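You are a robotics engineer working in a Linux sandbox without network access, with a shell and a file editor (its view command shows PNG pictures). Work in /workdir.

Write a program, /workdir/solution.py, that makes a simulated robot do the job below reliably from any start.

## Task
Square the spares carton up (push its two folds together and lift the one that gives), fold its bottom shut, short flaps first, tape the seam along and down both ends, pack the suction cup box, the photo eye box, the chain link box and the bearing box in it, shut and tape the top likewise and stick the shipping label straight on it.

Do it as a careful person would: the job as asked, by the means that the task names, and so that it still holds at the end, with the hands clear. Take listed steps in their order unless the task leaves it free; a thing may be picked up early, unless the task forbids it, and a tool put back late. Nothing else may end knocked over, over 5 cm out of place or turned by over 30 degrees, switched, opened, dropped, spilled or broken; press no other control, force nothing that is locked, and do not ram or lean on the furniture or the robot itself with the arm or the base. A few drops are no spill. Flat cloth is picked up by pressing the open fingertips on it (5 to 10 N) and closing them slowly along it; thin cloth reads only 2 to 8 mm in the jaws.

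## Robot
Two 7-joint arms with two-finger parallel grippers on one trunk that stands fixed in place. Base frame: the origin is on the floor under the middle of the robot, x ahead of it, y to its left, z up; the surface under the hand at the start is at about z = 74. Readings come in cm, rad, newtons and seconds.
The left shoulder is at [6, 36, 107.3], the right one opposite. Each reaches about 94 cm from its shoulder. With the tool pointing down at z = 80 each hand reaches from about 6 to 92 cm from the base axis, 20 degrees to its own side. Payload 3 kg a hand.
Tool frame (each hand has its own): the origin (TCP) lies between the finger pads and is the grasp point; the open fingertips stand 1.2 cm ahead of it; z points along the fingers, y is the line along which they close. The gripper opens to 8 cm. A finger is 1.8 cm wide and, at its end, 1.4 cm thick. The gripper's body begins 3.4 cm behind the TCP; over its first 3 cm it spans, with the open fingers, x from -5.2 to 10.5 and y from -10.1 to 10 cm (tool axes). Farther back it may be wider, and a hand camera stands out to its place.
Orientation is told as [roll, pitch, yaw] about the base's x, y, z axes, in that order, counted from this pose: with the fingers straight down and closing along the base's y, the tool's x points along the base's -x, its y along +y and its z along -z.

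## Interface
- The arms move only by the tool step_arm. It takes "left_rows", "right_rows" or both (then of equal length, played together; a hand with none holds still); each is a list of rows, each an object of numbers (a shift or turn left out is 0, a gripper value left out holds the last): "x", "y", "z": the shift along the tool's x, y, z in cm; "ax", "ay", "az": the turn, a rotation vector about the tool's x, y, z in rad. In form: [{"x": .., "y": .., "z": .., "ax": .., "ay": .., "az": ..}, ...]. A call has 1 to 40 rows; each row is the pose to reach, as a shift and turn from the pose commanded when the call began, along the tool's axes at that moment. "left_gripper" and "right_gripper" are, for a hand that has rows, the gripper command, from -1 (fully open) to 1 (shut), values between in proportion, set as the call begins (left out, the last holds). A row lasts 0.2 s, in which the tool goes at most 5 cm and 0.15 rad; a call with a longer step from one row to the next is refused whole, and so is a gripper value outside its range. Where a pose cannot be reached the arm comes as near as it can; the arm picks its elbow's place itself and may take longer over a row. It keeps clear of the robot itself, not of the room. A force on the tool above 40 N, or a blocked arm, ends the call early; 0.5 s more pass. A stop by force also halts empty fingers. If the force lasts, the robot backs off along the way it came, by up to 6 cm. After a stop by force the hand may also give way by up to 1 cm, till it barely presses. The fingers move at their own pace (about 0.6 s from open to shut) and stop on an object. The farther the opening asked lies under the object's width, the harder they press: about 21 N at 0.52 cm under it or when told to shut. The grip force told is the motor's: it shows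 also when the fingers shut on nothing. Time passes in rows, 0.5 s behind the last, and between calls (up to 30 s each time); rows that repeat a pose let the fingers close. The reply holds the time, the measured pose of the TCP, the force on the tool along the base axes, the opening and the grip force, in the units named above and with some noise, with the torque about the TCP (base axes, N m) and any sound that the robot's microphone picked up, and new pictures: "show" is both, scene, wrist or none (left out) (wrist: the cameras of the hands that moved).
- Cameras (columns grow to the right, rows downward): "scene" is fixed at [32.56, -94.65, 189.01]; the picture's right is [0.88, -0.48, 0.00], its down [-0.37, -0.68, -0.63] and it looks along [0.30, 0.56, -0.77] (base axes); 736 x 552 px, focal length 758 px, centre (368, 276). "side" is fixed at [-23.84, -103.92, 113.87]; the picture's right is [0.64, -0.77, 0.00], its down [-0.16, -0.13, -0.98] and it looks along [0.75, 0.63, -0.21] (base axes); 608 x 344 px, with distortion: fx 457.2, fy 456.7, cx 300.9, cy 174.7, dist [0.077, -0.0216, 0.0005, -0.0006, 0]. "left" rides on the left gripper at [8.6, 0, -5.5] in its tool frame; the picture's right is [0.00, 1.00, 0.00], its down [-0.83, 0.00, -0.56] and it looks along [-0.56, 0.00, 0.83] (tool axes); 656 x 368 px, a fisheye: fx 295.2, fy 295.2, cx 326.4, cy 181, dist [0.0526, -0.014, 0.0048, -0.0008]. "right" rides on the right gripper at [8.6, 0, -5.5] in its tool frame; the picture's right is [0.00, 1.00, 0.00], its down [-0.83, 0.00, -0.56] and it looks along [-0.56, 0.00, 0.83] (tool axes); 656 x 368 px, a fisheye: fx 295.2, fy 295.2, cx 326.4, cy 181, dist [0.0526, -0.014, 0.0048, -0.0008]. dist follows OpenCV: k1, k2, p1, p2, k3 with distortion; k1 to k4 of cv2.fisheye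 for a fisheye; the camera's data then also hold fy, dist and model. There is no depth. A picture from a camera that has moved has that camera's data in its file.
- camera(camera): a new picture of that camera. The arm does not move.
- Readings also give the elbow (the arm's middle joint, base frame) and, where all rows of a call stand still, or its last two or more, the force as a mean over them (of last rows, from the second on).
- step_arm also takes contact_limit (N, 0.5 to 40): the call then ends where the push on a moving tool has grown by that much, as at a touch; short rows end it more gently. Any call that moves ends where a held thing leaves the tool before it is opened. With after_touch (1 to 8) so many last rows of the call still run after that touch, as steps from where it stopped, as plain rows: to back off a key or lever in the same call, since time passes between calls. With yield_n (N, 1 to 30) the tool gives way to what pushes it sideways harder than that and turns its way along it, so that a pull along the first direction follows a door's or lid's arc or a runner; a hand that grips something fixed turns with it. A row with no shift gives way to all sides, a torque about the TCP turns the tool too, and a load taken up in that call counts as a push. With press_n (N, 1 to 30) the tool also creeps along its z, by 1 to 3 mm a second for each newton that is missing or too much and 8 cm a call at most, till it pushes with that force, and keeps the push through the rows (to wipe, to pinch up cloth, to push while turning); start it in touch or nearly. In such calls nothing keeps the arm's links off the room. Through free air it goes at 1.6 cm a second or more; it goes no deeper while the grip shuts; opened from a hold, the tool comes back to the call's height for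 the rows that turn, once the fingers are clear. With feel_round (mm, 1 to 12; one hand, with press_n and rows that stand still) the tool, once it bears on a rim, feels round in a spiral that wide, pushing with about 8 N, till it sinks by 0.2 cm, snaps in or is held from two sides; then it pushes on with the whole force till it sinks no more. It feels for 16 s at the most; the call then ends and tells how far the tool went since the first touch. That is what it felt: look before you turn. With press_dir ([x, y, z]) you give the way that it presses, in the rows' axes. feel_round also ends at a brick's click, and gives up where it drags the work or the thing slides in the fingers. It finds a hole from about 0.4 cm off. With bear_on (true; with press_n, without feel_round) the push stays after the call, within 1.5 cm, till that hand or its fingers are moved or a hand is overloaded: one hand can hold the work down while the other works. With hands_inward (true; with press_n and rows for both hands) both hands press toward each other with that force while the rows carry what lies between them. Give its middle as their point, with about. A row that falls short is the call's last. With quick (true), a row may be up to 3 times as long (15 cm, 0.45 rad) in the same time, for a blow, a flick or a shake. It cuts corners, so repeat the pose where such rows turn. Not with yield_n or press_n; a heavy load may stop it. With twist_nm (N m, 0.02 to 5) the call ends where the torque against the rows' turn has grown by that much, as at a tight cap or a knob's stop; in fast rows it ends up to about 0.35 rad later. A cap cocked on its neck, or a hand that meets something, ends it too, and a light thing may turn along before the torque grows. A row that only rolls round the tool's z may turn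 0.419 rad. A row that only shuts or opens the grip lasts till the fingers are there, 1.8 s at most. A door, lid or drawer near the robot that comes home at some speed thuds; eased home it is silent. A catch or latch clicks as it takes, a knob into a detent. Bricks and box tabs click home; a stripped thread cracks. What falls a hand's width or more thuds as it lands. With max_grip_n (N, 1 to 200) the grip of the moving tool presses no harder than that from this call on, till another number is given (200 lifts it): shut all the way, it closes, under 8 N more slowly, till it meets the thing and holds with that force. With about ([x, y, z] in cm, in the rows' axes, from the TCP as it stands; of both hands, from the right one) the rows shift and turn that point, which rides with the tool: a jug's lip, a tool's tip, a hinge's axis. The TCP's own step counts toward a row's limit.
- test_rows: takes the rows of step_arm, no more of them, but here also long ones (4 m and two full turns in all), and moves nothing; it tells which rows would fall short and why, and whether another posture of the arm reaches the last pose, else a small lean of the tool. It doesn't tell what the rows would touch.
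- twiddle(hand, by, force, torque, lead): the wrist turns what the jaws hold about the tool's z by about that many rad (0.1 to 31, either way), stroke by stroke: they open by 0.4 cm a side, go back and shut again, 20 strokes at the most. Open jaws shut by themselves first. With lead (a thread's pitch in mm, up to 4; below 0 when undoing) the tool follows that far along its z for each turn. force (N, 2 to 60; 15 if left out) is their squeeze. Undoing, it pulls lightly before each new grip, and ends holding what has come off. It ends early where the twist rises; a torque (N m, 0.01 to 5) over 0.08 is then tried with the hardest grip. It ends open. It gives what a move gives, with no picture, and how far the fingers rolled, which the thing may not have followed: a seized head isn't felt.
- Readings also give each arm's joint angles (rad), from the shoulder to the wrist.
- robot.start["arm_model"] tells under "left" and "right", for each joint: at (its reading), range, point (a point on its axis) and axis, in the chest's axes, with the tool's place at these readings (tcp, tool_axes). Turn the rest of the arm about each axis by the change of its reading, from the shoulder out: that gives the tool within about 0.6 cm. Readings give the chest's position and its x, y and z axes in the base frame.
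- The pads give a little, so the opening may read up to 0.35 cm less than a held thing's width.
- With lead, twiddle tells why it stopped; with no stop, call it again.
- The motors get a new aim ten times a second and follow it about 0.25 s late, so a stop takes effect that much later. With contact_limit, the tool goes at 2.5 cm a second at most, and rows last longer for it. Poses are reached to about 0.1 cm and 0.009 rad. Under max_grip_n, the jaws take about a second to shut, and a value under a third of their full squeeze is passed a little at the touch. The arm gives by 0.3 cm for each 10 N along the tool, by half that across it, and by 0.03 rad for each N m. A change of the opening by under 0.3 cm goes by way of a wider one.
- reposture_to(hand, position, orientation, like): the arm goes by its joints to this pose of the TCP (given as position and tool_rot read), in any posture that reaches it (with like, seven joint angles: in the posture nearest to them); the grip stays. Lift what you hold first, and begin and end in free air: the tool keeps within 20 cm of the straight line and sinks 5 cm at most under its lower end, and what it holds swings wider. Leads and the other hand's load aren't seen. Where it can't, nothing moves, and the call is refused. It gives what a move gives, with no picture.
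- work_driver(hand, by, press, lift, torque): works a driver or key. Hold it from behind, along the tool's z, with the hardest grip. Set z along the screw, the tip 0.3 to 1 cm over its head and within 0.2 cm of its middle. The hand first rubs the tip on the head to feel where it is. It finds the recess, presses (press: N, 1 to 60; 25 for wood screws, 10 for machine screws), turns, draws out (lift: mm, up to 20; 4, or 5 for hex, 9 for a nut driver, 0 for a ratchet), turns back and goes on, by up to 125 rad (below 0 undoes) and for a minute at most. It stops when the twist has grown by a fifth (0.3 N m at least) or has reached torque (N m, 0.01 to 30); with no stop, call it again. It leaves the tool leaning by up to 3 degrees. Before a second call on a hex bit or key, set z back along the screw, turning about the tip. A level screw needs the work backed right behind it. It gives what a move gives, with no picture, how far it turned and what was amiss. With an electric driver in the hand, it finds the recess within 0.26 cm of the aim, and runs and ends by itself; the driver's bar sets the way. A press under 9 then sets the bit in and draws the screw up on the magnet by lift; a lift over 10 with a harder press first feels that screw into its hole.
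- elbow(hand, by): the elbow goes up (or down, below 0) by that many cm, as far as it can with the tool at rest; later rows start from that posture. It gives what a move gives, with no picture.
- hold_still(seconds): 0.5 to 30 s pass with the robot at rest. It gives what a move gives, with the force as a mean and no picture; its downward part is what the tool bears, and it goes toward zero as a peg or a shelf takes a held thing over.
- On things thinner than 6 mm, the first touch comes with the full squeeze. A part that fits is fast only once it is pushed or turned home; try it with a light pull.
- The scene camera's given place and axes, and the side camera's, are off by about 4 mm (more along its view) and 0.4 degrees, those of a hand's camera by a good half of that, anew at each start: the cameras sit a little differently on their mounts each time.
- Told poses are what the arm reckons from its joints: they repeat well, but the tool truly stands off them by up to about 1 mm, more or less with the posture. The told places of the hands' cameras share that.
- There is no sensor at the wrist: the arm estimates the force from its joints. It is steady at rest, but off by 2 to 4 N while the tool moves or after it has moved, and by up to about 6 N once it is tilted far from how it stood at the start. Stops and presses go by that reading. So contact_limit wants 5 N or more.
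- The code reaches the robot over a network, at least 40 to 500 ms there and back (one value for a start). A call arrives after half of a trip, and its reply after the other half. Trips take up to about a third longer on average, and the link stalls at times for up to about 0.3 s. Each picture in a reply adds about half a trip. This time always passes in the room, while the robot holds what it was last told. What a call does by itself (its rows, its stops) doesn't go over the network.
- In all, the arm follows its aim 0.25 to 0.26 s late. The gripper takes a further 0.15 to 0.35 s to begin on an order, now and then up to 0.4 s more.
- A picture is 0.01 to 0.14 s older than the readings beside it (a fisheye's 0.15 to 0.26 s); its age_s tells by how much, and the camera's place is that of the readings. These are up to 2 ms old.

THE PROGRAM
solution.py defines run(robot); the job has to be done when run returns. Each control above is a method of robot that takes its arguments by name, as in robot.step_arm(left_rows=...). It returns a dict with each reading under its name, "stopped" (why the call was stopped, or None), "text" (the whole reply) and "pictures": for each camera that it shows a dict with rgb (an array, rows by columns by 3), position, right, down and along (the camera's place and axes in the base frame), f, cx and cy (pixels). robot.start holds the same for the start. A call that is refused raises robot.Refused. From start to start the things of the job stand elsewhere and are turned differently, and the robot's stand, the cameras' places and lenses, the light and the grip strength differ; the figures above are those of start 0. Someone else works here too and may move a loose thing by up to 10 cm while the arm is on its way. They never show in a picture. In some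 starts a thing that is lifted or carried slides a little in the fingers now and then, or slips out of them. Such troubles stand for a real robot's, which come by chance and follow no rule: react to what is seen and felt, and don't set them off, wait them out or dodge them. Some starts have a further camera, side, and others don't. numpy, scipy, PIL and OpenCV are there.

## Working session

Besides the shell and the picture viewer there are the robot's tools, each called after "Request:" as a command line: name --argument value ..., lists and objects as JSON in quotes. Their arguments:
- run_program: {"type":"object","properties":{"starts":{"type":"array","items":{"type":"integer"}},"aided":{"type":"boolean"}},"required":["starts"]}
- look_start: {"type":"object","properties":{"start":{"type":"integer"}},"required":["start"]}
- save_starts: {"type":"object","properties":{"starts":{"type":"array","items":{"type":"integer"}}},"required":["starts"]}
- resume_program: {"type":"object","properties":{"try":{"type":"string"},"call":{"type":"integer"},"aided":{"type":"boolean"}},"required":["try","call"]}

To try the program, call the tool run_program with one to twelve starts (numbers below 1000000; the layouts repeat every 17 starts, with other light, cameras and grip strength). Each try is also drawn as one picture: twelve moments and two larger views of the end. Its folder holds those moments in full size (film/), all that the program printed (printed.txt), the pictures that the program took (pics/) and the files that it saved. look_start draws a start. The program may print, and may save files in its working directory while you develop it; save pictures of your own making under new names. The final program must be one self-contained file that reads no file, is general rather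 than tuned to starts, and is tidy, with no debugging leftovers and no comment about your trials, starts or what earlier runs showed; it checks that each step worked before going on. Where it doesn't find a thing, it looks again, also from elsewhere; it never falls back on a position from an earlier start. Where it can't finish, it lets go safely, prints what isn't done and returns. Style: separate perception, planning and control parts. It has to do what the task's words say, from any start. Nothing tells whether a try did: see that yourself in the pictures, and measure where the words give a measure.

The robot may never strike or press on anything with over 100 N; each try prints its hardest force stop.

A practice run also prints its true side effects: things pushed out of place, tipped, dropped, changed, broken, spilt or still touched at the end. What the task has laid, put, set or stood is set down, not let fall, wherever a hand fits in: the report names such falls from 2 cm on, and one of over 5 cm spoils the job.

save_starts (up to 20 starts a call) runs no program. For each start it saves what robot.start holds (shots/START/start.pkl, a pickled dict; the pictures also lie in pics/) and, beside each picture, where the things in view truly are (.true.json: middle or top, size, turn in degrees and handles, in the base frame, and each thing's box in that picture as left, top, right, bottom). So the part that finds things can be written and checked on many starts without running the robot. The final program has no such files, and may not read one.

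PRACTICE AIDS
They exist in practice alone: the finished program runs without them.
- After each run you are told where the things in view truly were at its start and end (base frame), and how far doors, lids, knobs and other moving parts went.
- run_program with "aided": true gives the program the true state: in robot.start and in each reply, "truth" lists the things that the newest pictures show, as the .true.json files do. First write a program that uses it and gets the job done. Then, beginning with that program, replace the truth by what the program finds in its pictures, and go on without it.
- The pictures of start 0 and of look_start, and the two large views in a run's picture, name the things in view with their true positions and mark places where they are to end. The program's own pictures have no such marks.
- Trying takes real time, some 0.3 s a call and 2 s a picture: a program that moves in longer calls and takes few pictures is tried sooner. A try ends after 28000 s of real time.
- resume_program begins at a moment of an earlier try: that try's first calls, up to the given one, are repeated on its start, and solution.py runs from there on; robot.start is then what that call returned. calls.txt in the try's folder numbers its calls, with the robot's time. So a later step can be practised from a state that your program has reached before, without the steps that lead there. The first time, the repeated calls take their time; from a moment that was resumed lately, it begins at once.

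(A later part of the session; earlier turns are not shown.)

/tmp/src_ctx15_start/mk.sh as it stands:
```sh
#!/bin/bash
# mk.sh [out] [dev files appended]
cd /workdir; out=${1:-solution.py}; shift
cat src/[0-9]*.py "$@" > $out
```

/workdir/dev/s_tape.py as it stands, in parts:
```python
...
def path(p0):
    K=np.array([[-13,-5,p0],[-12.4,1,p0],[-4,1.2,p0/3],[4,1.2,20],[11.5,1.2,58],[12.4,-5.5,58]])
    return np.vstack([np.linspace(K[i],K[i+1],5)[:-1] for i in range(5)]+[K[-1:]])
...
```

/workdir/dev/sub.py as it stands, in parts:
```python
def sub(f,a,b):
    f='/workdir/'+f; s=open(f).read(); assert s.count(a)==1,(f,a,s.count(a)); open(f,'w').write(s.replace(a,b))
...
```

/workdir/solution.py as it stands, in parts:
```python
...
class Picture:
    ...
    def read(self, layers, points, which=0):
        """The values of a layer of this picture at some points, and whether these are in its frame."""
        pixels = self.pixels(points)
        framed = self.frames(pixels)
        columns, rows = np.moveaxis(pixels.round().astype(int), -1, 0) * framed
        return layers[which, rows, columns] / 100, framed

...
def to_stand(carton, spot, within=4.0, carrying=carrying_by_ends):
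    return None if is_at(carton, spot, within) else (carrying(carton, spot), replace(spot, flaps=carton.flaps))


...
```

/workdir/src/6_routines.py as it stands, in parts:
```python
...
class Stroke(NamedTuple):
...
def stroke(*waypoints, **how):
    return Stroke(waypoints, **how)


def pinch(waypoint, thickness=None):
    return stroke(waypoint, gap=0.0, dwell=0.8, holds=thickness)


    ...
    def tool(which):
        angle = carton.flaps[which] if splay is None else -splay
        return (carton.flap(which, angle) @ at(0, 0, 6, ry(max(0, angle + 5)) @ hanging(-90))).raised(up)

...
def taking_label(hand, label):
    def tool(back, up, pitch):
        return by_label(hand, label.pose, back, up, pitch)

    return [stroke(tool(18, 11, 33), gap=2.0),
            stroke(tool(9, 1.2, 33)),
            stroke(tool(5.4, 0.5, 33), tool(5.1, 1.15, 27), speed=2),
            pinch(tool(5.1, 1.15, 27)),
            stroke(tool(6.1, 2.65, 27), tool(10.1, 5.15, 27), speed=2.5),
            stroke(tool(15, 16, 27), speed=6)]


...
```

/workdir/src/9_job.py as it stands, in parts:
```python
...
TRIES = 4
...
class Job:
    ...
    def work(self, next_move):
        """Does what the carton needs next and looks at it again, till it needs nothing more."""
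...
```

```bash
cd /workdir && cat src/9_job.py
```

```text
# ===================================================================== the job

TRIES = 4
CLEAR_Z = 104.0         # above all things of the job
SURVEY = {LEFT: [((72, 12), 180), ((70, 8), 235), ((70, 8), 100)],          # places on the bench, and from which side
          RIGHT: [((78, -56), 180), ((72, -30), 180), ((72, -30), 270), ((72, -30), 110)]}


class Job:
    def __init__(self, robot):
        self.arms = Arms(robot)
        self.world = self.layout = None
        self.gun_grip = GUN_GRIP
        self.gun_place = None       # where the gun was taken from, till it is back

    def steps(self):
        def bottom(carton):
            return to_shut(carton, self.layout.folding, self.layout.taping)

        def top(carton):
            return to_shut(carton, self.layout.packing, self.layout.sealing)

        return [("finding the things", self.survey),
                ("clearing room for the carton", self.clear_room),
                ("squaring the carton up", lambda: self.work(lambda carton: to_square(carton, self.layout))),
                ("folding the bottom", partial(self.work, bottom)),
                ("taping the bottom", partial(self.tape, bottom)),
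                ("turning the carton over", self.open_for_packing),
                *((f"packing the {spare.name}", partial(self.pack, spare)) for spare in SPARES),
                ("folding the top", partial(self.work, top)),
                ("taping the top", partial(self.tape, top)),
                ("sticking the label on", self.stick_label)]

    # ------------------------------------------------------------------ moving

    def obstacles(self):
        return self.world.obstacles() if self.world else [Block(at(100, 0, BENCH_Z), (50, 100, 12))]

    def go(self, paths, postures=None):
        """Takes hands to the starts of their paths, in postures that suit them; an empty hand makes way if need be."""
        arms, obstacles = self.arms, self.obstacles()
        empty = [hand for hand in HANDS if OTHER[hand] in paths and arms.loads[hand] is None]
        for goals in [postures] if postures else start_postures(paths):
            for making_way in (None, None, *empty):
                if making_way is not None:
                    aside = REST[making_way]
                    arms.travel(making_way, aside, best_posture(making_way, [aside])[0], obstacles)
                waiting = [hand for hand in paths if arms.aims[hand] is not paths[hand][0]]
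                waiting.sort(key=lambda hand: hand == making_way)
                if all([arms.travel(hand, paths[hand][0], goals[hand], obstacles) for hand in waiting]):
                    return
        raise Trouble("the arms find no way to the work")

    def rest(self, *hands):
        self.go({hand: [REST[hand]] for hand in hands})

    def go_to_start(self, routine):
        hands = routine[0].waypoints[0].poses()
        idle = [hand for hand in HANDS if hand not in hands and self.arms.loads[hand] is None]
        if idle and in_the_way(self.arms.balls(idle[0]), routine):
            self.rest(*idle)
        self.go({hand: path_of(hand, routine) for hand in hands})
        self.arms.play(routine[0])

    def perform(self, routine):
        for step in routine:
            self.arms.play(step)

    def close_in(self, plan, look):
        """Goes to the start of a routine and looks from there, till the thing is where it was planned for."""
        routine = plan()
        for _ in range(TRIES):
            self.go_to_start(routine)
            look(self.arms.pictures(routine[0].waypoints[0].poses()))
            routine = plan()
            if all(self.arms.aims[hand].distance(pose) < 2 and self.arms.aims[hand].angle(pose) < 10
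                   for hand, pose in routine[0].waypoints[0].poses().items()):
                return routine
        raise Trouble("the thing does not stay in its place")

    @contextmanager
    def attempt(self):
        """After a trouble the hands come clear of the work, so that it can be looked at and tried again."""
        try:
            yield
        except Trouble as trouble:
            self.note(trouble)
            self.back_off()

    def note(self, trouble):
        print(f"Trying again: {trouble}")

    def back_off(self):
        """Sets down what was just picked up and lifts the hands; they keep what they have carried away."""
        arms = self.arms
        with suppress(Trouble):
            arms.retrace()
        for hand in (hand for hand in HANDS if arms.loads[hand] is None):
            wider = min(WIDE_OPEN, arms.gap(hand) + 1.5)
            with suppress(Trouble):
                arms.play(stroke(Waypoint(**{hand: arms.aims[hand]}), gap=wider, dwell=0.6))
        for hand in (hand for hand in HANDS if arms.aims[hand].p[2] < CLEAR_Z):
            lifted = (arms.aims[hand] @ at(z=-3)).raised(min(CLEAR_Z - arms.aims[hand].p[2], 22))
            with suppress(Trouble):
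                arms.play(stroke(Waypoint(**{hand: within_reach(hand, lifted)})))

    def give_up(self):
        """Lowers what the hands still carry over the bench till it touches, and lets go."""
        for hand, aim in self.arms.aims.items():
            if self.arms.loads[hand] is not None:
                over = self.world.bench.well_over(aim)
                way = [Waypoint(**{hand: over.raised(up)}) for up in (0, BENCH_Z + 3 - aim.p[2])]
                with suppress(Trouble):
                    self.arms.play(stroke(*way, limit=TOUCH / 2))
                self.arms.emptied(hand)
        self.back_off()

    # ----------------------------------------------------------------- looking

    def view(self, target, azimuths, distance=42, slant=30):
        """Pictures of a point, by hand from these sides."""
        poses = {hand: reachable_view(hand, target, azimuth, distance, slant, self.obstacles())
                 for hand, azimuth in azimuths.items()}
        poses = {hand: [pose or REST[hand]] for hand, pose in poses.items()}
        self.go(poses)
        return self.arms.pictures(poses)

    def view_bench(self, count=None, turn=0, distance=48):
        pictures = []
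        for hand, views in SURVEY.items():
            self.rest(OTHER[hand])
            for place, azimuth in views[:count]:
                pictures += self.view(np.r_[place, BENCH_Z], {hand: azimuth + turn}, distance, 20)
        return pictures

    def search(self, find, pictures=()):
        """What `find` sees in these pictures or, failing that, from other places."""
        found = find(pictures) if pictures else None
        found = found or find(self.view_bench(count=2)) or find(self.view_bench(turn=30, distance=38))
        if found is None:
            raise Trouble("a thing is not to be seen")
        return found

    def survey(self):
        pictures = self.view_bench()
        self.arms.mountings, self.world = calibrated(pictures, self.search(find_world, pictures))
        self.layout = Layout(self.world)

    def look_at_carton(self, *guesses):
        guess = guesses[0]
        pictures = self.view(guess.pose.p, {LEFT: guess.pose.yaw + 115, RIGHT: guess.pose.yaw - 115}, slant=35)
        self.world.carton = self.search(lambda pictures: find_carton(pictures, self.world, guesses), pictures)
        return pictures

    def tracked_carton(self, pictures, *in_front):
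        world = self.world
        around = world.solids(without=[world.carton]) + [block for thing in in_front for block in thing.solids()]
        return track_carton(pictures, world.carton, around)

    def confirm_carton(self, pictures):
        if seen := self.tracked_carton(pictures):
            self.world.carton = seen
        else:
            self.look_at_carton(self.world.carton)

    def look_into_carton(self, spare):
        """The box as it lies in the carton, or None."""
        world, pictures = self.world, []
        for hand, side, slant in ((LEFT, 180, 8), (RIGHT, -90, 20)):
            pictures += self.view(world.carton.pose.p, {hand: world.carton.pose.yaw + side}, 36, slant)
            self.confirm_carton(pictures)
            if inside := find_packed(pictures, world.carton, spare):
                return inside
        return None

    def look_at_box(self, spare, pictures=()):
        self.world.boxes[spare] = self.search(lambda pictures: find_box(pictures, self.world, spare), pictures)

    def look_at_gun(self, near):
        """A gun that turns up farther off gets a second look."""
        for _ in range(2):
            target = np.r_[max(near.p[0], self.world.bench.front + 12), near.p[1], BENCH_Z]
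            pictures = [picture for azimuth in (130, 210) for picture in self.view(target, {RIGHT: azimuth}, 42, 20)]
            self.world.gun = self.search(lambda pictures: find_gun(pictures, self.world), pictures)
            near = self.world.gun.pose
            if norm(near.p - target) < 15:
                return

    def look_at_feeder(self, pictures=()):
        self.world.feeder = self.search(lambda pictures: find_feeder(pictures, self.world), pictures)

    # ------------------------------------------------------------------ carton

    def work(self, next_move):
        """Does what the carton needs next and looks at it again, till it needs nothing more."""
        def plan():
            move = next_move(self.world.carton)
            if move is None:
                raise Trouble("the carton has changed")
            return move[0]

        for _ in range(2 * TRIES + 1):
            if next_move(self.world.carton) is None:
                return
            result = self.world.carton
            with self.attempt():
                routine = self.close_in(plan, self.confirm_carton)
                result = next_move(self.world.carton)[1]
                self.perform(routine)
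            before, self.world.carton = self.world.carton, result
            self.look_at_carton(result, before)
        raise Trouble("the carton does not come out as it should")

    def open_for_packing(self):
        self.work(lambda carton: to_receive(carton, self.layout))

    # ------------------------------------------------------------------- boxes

    def clear_room(self):
        """Boxes that the flat carton hems in get their turn once it has been drawn near."""
        self.arrange_boxes()
        self.work(lambda carton: to_draw_near(carton, self.layout))
        self.arrange_boxes()

    def arrange_boxes(self):
        boxes = self.world.boxes
        for _ in range(TRIES * len(SPARES)):
            misplaced = [spare for spare in boxes if not well_placed(self.world, self.layout, spare, boxes[spare])]
            misplaced.sort(key=lambda spare: -boxes[spare].pose.p[1])
            if not any(map(self.shift, misplaced)) and not any(map(self.slide, misplaced)):
                return

    def approach_box(self, spare, routine, within):
        """Goes to the start of a routine and gives the box as it is seen from there."""
        planned = self.world.boxes[spare]
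        self.go_to_start(routine)
        self.look_at_box(spare, self.arms.pictures(routine[0].waypoints[0].poses()))
        box = self.world.boxes[spare] = self.world.boxes[spare].turned_like(planned)
        tipped = norm(np.subtract(box.size, planned.size)) > 0.4
        if tipped or box.pose.distance(planned.pose) > within or box.pose.angle(planned.pose) > 10:
            raise Trouble(f"the {spare.name} has been moved")
        self.go_to_start(routine)
        return box

    def take(self, spare, grasp, onward):
        box = self.approach_box(spare, taking_box(self.world.boxes[spare], grasp) + onward, 1.2)
        self.perform(taking_box(box, grasp))
        return box

    def shift(self, spare):
        """Moves a box to a better place; tells whether there was a way to try."""
        plan = shifting_plan(self.world, self.layout, spare)
        if plan is None:
            return False
        grasp, route, place = plan
        carrying = carrying_box(grasp, route)
        setting = setting_box(grasp, route[-1], [place.moved(up=1.5), place.moved(up=0.15)])
        with self.attempt():
            self.take(spare, grasp, carrying + setting)
            self.perform(carrying)
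            self.set_down(setting, 2.4)
            self.world.boxes[spare] = place
        self.look_at_box(spare, self.arms.pictures([grasp.hand]))
        return True

    def set_down(self, routine, short_by):
        """A box that touches just short of its place is let go there."""
        *lowering, release, leaving, lifting = routine
        (hand, goal), = release.waypoints[0].poses().items()
        try:
            self.perform(lowering)
        except Trouble:
            if self.arms.pose(hand).distance(goal) > short_by:
                raise
            release = release._replace(waypoints=[Waypoint(**{hand: self.arms.pose(hand)})])
        self.perform([release, leaving, lifting])

    def slide(self, spare):
        """Draws a box to where it can be grasped; tells whether there was a way to try."""
        routine = sliding_plan(self.world, spare)
        if routine is None:
            return False
        with self.attempt():
            self.approach_box(spare, routine, 0.8)
            self.perform(routine)
        self.look_at_box(spare, self.arms.pictures(routine[0].waypoints[0].poses()))
        return True

    def pack(self, spare):
        """A box that cannot be taken where it lies is first moved."""
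        world, misses = self.world, 0
        for _ in range(4 * TRIES):
            self.open_for_packing()
            box = world.boxes[spare]
            grasp = packing_grasp(world, world.carton, spare, box)
            if grasp is None or misses > 1:
                misses = 0
                if not (self.shift(spare) or self.slide(spare)):
                    self.work(lambda carton: to_stand(carton, self.layout.aside, carrying=carrying_by_flaps))
                    self.arrange_boxes()
                continue
            with self.attempt():
                self.put_in(spare, grasp)
            if inside := self.look_into_carton(spare):
                world.packed[spare] = inside
                del world.boxes[spare]
                return
            self.look_at_box(spare)
            misses = misses + 1 if world.boxes[spare].pose.distance(box.pose) < 1 else 0
        raise Trouble(f"the {spare.name} does not get into the carton")

    def put_in(self, spare, grasp):
        world, arms = self.world, self.arms

        def descent(grasp):
            return descent_into(world.carton, world.packed.values(), world.boxes[spare], grasp, SLOTS[spare])

        route = carrying_route(world, spare, grasp, descent(grasp)[0], LIFTS[-1:])
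        box = self.take(spare, grasp, carrying_box(grasp, route) + setting_box(grasp, route[-1], descent(grasp)))
        self.perform(carrying_box(grasp, route))
        planned = replace(box, pose=arms.pose(LEFT) @ grasp.tool.inverse())
        pictures = self.view(planned.pose.raised(-4).p, {RIGHT: world.carton.pose.yaw - 110}, 32, 68)
        pictures += arms.pictures([LEFT])
        seen = find_held(pictures, planned, arms.pose(LEFT))
        if seen is None or seen.pose.distance(planned.pose) > 1.5 or seen.pose.angle(planned.pose) > 15:
            raise Trouble(f"the {spare.name} sits badly in the fingers")
        world.carton = self.tracked_carton(pictures, seen) or world.carton
        held = grasp._replace(tool=seen.pose.inverse() @ arms.pose(LEFT))
        self.set_down(setting_box(held, route[-1], descent(held)), 1.5)

    # -------------------------------------------------------------------- tape

    def tape(self, shutting):
        for _ in range(2 * TRIES):
            self.ready_gun()
            self.work(shutting)
            with self.attempt():
                self.take_gun()
                self.use_gun()
            if self.seam_is_taped(self.return_gun()):
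                self.tidy_gun()
                return
        raise Trouble("the tape does not cover the seam and both its ends")

    def seam_is_taped(self, pictures):
        carton = self.world.carton
        if carton.flaps == SHUT and not is_taped(pictures, carton):
            pictures += self.view(carton.pose.p, {LEFT: carton.pose.yaw + 90, RIGHT: carton.pose.yaw - 90}, 34, 45)
        return is_taped(pictures, carton)

    def ready_gun(self):
        """Sees to it that the gun lies as it can be taken; the carton makes way if need be."""
        world = self.world
        for _ in range(2 * TRIES):
            if can_be_taken(world):
                return
            if routine := to_lay_ready(world):
                with self.attempt():
                    self.go_to_start(routine)
                    self.perform(routine)
                self.look_at_gun(self.arms.pose(*routine[0].waypoints[0].poses()))
                self.look_at_carton(world.carton)
            else:
                self.work(lambda carton: to_make_way(carton, self.layout, world.gun))
                self.look_at_gun(world.gun.pose)
        raise Trouble("the tape gun lies where it cannot be taken")

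    def take_gun(self):
        world = self.world
        self.look_at_gun(world.gun.pose)
        if not can_be_taken(world):
            raise Trouble("the tape gun has been moved")
        *gripping, lifting = routine = taking_gun(world.gun)
        self.go_to_start(routine)
        self.perform(gripping)
        self.gun_place = self.gun_place or world.gun
        self.arms.play(lifting)
        world.gun, self.gun_grip = None, GUN_GRIP
        self.arms.loads[RIGHT] = balls_of(Gun(GUN_GRIP.inverse()).blocks()) + (0, 0, 0, 1.5)

    def carry_gun(self, route, last_posture):
        arms = self.arms
        if last_posture is None:
            raise Trouble("the arm does not reach there with the tape gun")
        way = postures_along(RIGHT, arms.joints(RIGHT), route, last_posture, arms.carried(RIGHT), self.obstacles())
        for joints in way:
            self.go({RIGHT: [forward(RIGHT, joints)[0]]}, {RIGHT: joints})
        self.go({RIGHT: route[-1:]}, {RIGHT: last_posture})

    def return_gun(self):
        """Puts the gun back unless it has fallen, and looks at the carton and at it; gives the carton's pictures."""
        world, arms = self.world, self.arms
        for _ in range(TRIES):
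            if arms.loads[RIGHT] is None:
                break
            routine = returning_gun(self.gun_place, self.gun_grip)
            route = route_from_seam(self.gun_place, world.carton, self.gun_grip)
            with self.attempt():
                self.carry_gun(route, best_posture(RIGHT, path_of(RIGHT, routine))[0])
                self.perform(routine)
        else:
            raise Trouble("the tape gun cannot be put back")
        left_at = world.gun.pose if world.gun else arms.pose(RIGHT) @ GUN_GRIP.inverse()
        pictures = self.look_at_carton(replace(world.carton, flaps=SHUT), replace(world.carton, flaps=FOLDED))
        self.look_at_gun(left_at)
        if self.gun_place and is_at(world.gun, self.gun_place):
            self.gun_place = None
        return pictures

    def tidy_gun(self):
        for _ in range(TRIES):
            if self.gun_place is None:
                return
            self.ready_gun()
            with self.attempt():
                self.take_gun()
            self.return_gun()
        raise Trouble("the tape gun does not lie in its place")

    def use_gun(self):
        world, arms = self.world, self.arms
        ready = roller_at(world.carton, GUN_GRIP, *BEFORE_TAPING)
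        self.carry_gun(route_to_seam(arms.aims[RIGHT], world.carton, GUN_GRIP),
                       nearest_posture(RIGHT, ready.right, TAPING_POSTURE))
        pictures = self.view(ready.load.pose.p, {LEFT: 170}, 38, 60)
        self.go_to_start(holding_shut(world.carton))
        pictures += arms.pictures([LEFT])
        gun = find_held(pictures, Gun(arms.pose(RIGHT) @ GUN_GRIP.inverse()), arms.pose(RIGHT))
        if gun is not None:
            self.gun_grip = gun.pose.inverse() @ ready.right
        if gun is None or not is_at(gun, ready.load, 4.0):
            raise Trouble("the tape gun sits badly in the fingers")
        carton = self.tracked_carton(pictures, gun)
        if carton is None:
            raise Trouble("the carton has been moved")
        self.perform(holding_shut(carton))
        world.carton = replace(carton, flaps=SHUT)
        self.run_tape(world.carton, self.gun_grip)

    def run_tape(self, carton, held):
        """One strip: up the right end, along the seam and down the left end, the left hand holding the carton."""
        arms, (_, along, up) = self.arms, carton.pose.R.T

        def roll(*stations, speed=3.0):
            nonlocal station
            waypoints = []
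            for goal in np.array(stations):
                count = max(norm((goal - station)[:2]) / (speed * Arms.ROW_TIME), abs(goal - station)[2] / 4)
                waypoints += [roller_at(carton, held, *mix(station, goal, share)) for share in shares(count)]
                station = goal
            arms.play(stroke(*waypoints, speed=20, holds=Gun.GRIP_WIDTH))

        def press(deepest, count, direction, push):
            nonlocal station
            stations = np.linspace(station, deepest, count)
            station = stations[arms.feel([roller_at(carton, held, *each) for each in stations], direction, push)]
            return station

        station = BEFORE_TAPING
        roll((-13.6, -4.2, -58))
        wall = press((-10.4, -3.8, -58), 17, -along, 6)[0]
        roll((wall, 1.1, -58), (wall - 1.3, -0.7, -58), speed=1.5)
        roll((wall - 1.1, 1.6, -30), (-10.2, 2.1, 7))
        top = press((-10.2, 0.3, 7), 13, up, 8)[1]
        roll((-4, top, 7), speed=2)
        arms.play(stroke(on_seam(carton, 5, 25, 10), speed=8))
        self.rest(LEFT)
        arms.lower_elbow(RIGHT, 20)
        roll((10.8, top, 7), (10.8, top + 0.7, 9), (12.9, top + 0.6, 70), (13.4, -0.6, 85))
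        self.go({LEFT: [on_seam(carton, 0, 15, up).left for up in (12, 0)]})
        self.perform([stroke(on_seam(carton, 0, 15, 0.2), speed=7), hold_down(on_seam(carton, 0, 15, 0), 22)])
        wall = press((11.1, -0.6, 85), 16, along, 7)[0]
        roll((wall, -4.7, 85), (wall + 0.6, -4.7, 85), speed=1.5)
        arms.play(stroke(on_seam(carton, 0, 15, 12)))
        self.rest(LEFT)
        roll((17, -4.5, 60), AFTER_TAPING[0], speed=4)

    # ------------------------------------------------------------------- label

    def stick_label(self):
        world = self.world
        for _ in range(TRIES):
            self.work(lambda carton: to_stand(carton, self.layout.labelling))
            hand = label_hand(world.feeder)
            with self.attempt():
                self.take_label(hand)
            for _ in range(TRIES):
                if self.arms.loads[hand] is not None:
                    with self.attempt():
                        self.lay_label(hand)
            if label := self.label_on_lid():
                break
        else:
            raise Trouble("the label does not get onto the carton")
        with self.attempt():
            self.go_to_start(dabbing_label(label.pose))
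            self.perform(dabbing_label(label.pose))
        label = self.label_on_lid()
        if label is None or not is_at(label, Label(label_place(world.carton))):
            raise Trouble("the label does not lie straight on the carton")

    def take_label(self, hand):
        from_above = self.view(self.world.feeder.pose.p, {hand: 180}, 32, 25)
        self.look_at_feeder(from_above)
        self.perform(self.close_in(lambda: taking_label(hand, self.world.feeder),
                                   lambda pictures: self.look_at_feeder(from_above + pictures)))
        self.arms.loads[hand] = ball_row((0, 0, 3), (0, 0, 7), 5.0, 2)

    def lay_label(self, hand):
        world = self.world
        place = label_place(world.carton, hand)
        self.go_to_start(laying_label(hand, place))
        pictures = self.arms.pictures([OTHER[hand]])
        planned = Label(place @ LABEL_PINCH @ at(5.1))
        seen = find_held(pictures, planned, place @ LABEL_PINCH @ at(axes=rx(-90))) or planned
        world.carton = self.tracked_carton(pictures, seen) or world.carton
        self.perform(laying_label(hand, label_place(world.carton, hand), planned.pose.inverse() @ seen.pose))

    def label_on_lid(self):
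        place = label_place(self.world.carton)
        pictures = self.view(place.p, {RIGHT: place.heading}, 30, 10)
        self.confirm_carton(pictures)
        return find_label(pictures, label_place(self.world.carton))


def run(robot):
    job = Job(robot)
    steps = job.steps()
    for number, (_, step) in enumerate(steps):
        try:
            step()
        except (Trouble, robot.Refused) as trouble:
            job.give_up()
            print(f"Stopped: {trouble}. Not done: {', '.join(name for name, _ in steps[number:])}.")
            break
    with suppress(Trouble):
        job.rest(*HANDS)
```

```bash
cd /workdir && python3 - <<'E'
import sys; sys.path.insert(0,'dev')
from sub import sub
sub('src/6_routines.py','''tool(5.1, 1.15, 27), speed=2),
            pinch(tool(5.1, 1.15, 27)),
            stroke(tool(6.1, 2.65, 27), tool(10.1, 5.15, 27), speed=2.5),''','''tool(5.0, 1.5, 27), speed=2),
            pinch(tool(5.0, 1.5, 27)),
            stroke(tool(6.0, 3.0, 27), tool(10.0, 5.3, 27), speed=2.5),''')
sub('src/9_job.py','''        for _ in range(TRIES):
            self.work(lambda carton: to_stand(carton, self.layout.labelling))''','''        for _ in range(2 * TRIES):
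            self.work(lambda carton: to_stand(carton, self.layout.labelling))''')
E
cat dev/sub.py | head -20; src/mk.sh solution.py; wc solution.py; cat dev/dryall.sh; time OMP_NUM_THREADS=1 python3 dev/dry.py 15 2 2>&1 | tail -20
```

```text
def sub(f,a,b):
    f='/workdir/'+f; s=open(f).read(); assert s.count(a)==1,(f,a,s.count(a)); open(f,'w').write(s.replace(a,b))
def between(f,a,b,new):
    f='/workdir/'+f; s=open(f).read(); i=s.index(a); j=s.index(b,i) if b else len(s); open(f,'w').write(s[:i]+new+s[j:])
  2803  14331 130353 solution.py
cd /workdir; F='^  File\|^    [a-z_^~]\|Traceback\|roll.*rq7\|feel.*rq7\|setting_box.*links-\?0.[012]\|\^\^\|^$'
(python3 dev/dry.py 0 1 2 3 4 5 6 7 8 2>&1 | grep -v "$F" | cut -c1-300 > /tmp/a.txt) & python3 dev/dry.py 9 10 11 12 13 14 15 16 2>&1 | grep -v "$F" | cut -c1-300 >/tmp/b.txt; wait; cat /tmp/a.txt /tmp/b.txt | tr '\n' '~' | sed 's/~DONE clock \([0-9]*\)[^~]*/ ok \1/g' | tr '~' '\n'
== start 15
    !! roll:2717 m0.06(rq7) err0.0 dq0.02 apart31.3 links12.6
    !! feel:54 m0.06(rq7) err0.0 dq0.01 apart29.8 links12.6
    !! roll:2717 m0.08(rq7) err0.0 dq0.01 apart29.8 links12.6
    !! roll:2717 m0.12(rq7) err0.0 dq0.14 apart9.4 links12.6
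label clearance 3.5 left C(63.0,-35.0,10) k90 f90,90,90,90
label clearance 3.5 left C(63.0,-35.0,10) k90 f90,90,90,90
DONE clock 1379 calls 866 pics 112 real 78 cpu 79 MB 107
== start 2
    !! roll:2717 m0.06(rq7) err0.0 dq0.02 apart31.3 links12.6
    !! feel:54 m0.06(rq7) err0.0 dq0.01 apart29.8 links12.6
    !! roll:2717 m0.08(rq7) err0.0 dq0.01 apart29.8 links12.6
    !! roll:2717 m0.12(rq7) err0.0 dq0.14 apart9.4 links12.6
label clearance 1.5 right C(60.0,-27.0,10) k90 f90,90,90,90
label clearance 1.5 right C(60.0,-27.0,10) k90 f90,90,90,90
DONE clock 1295 calls 804 pics 106 real 73 cpu 152 MB 107
real	2m32.205s
user	2m31.835s
sys	0m0.097s
```

```bash
cd /workdir && cp solution.py /tmp/solution_071.py && rm -rf /tmp/src_071 && cp -r src /tmp/src_071 && grep -c "experiment\|truth" solution.py; python3 -c "import ast;ast.parse(open('solution.py').read())"
```

```text
0
```

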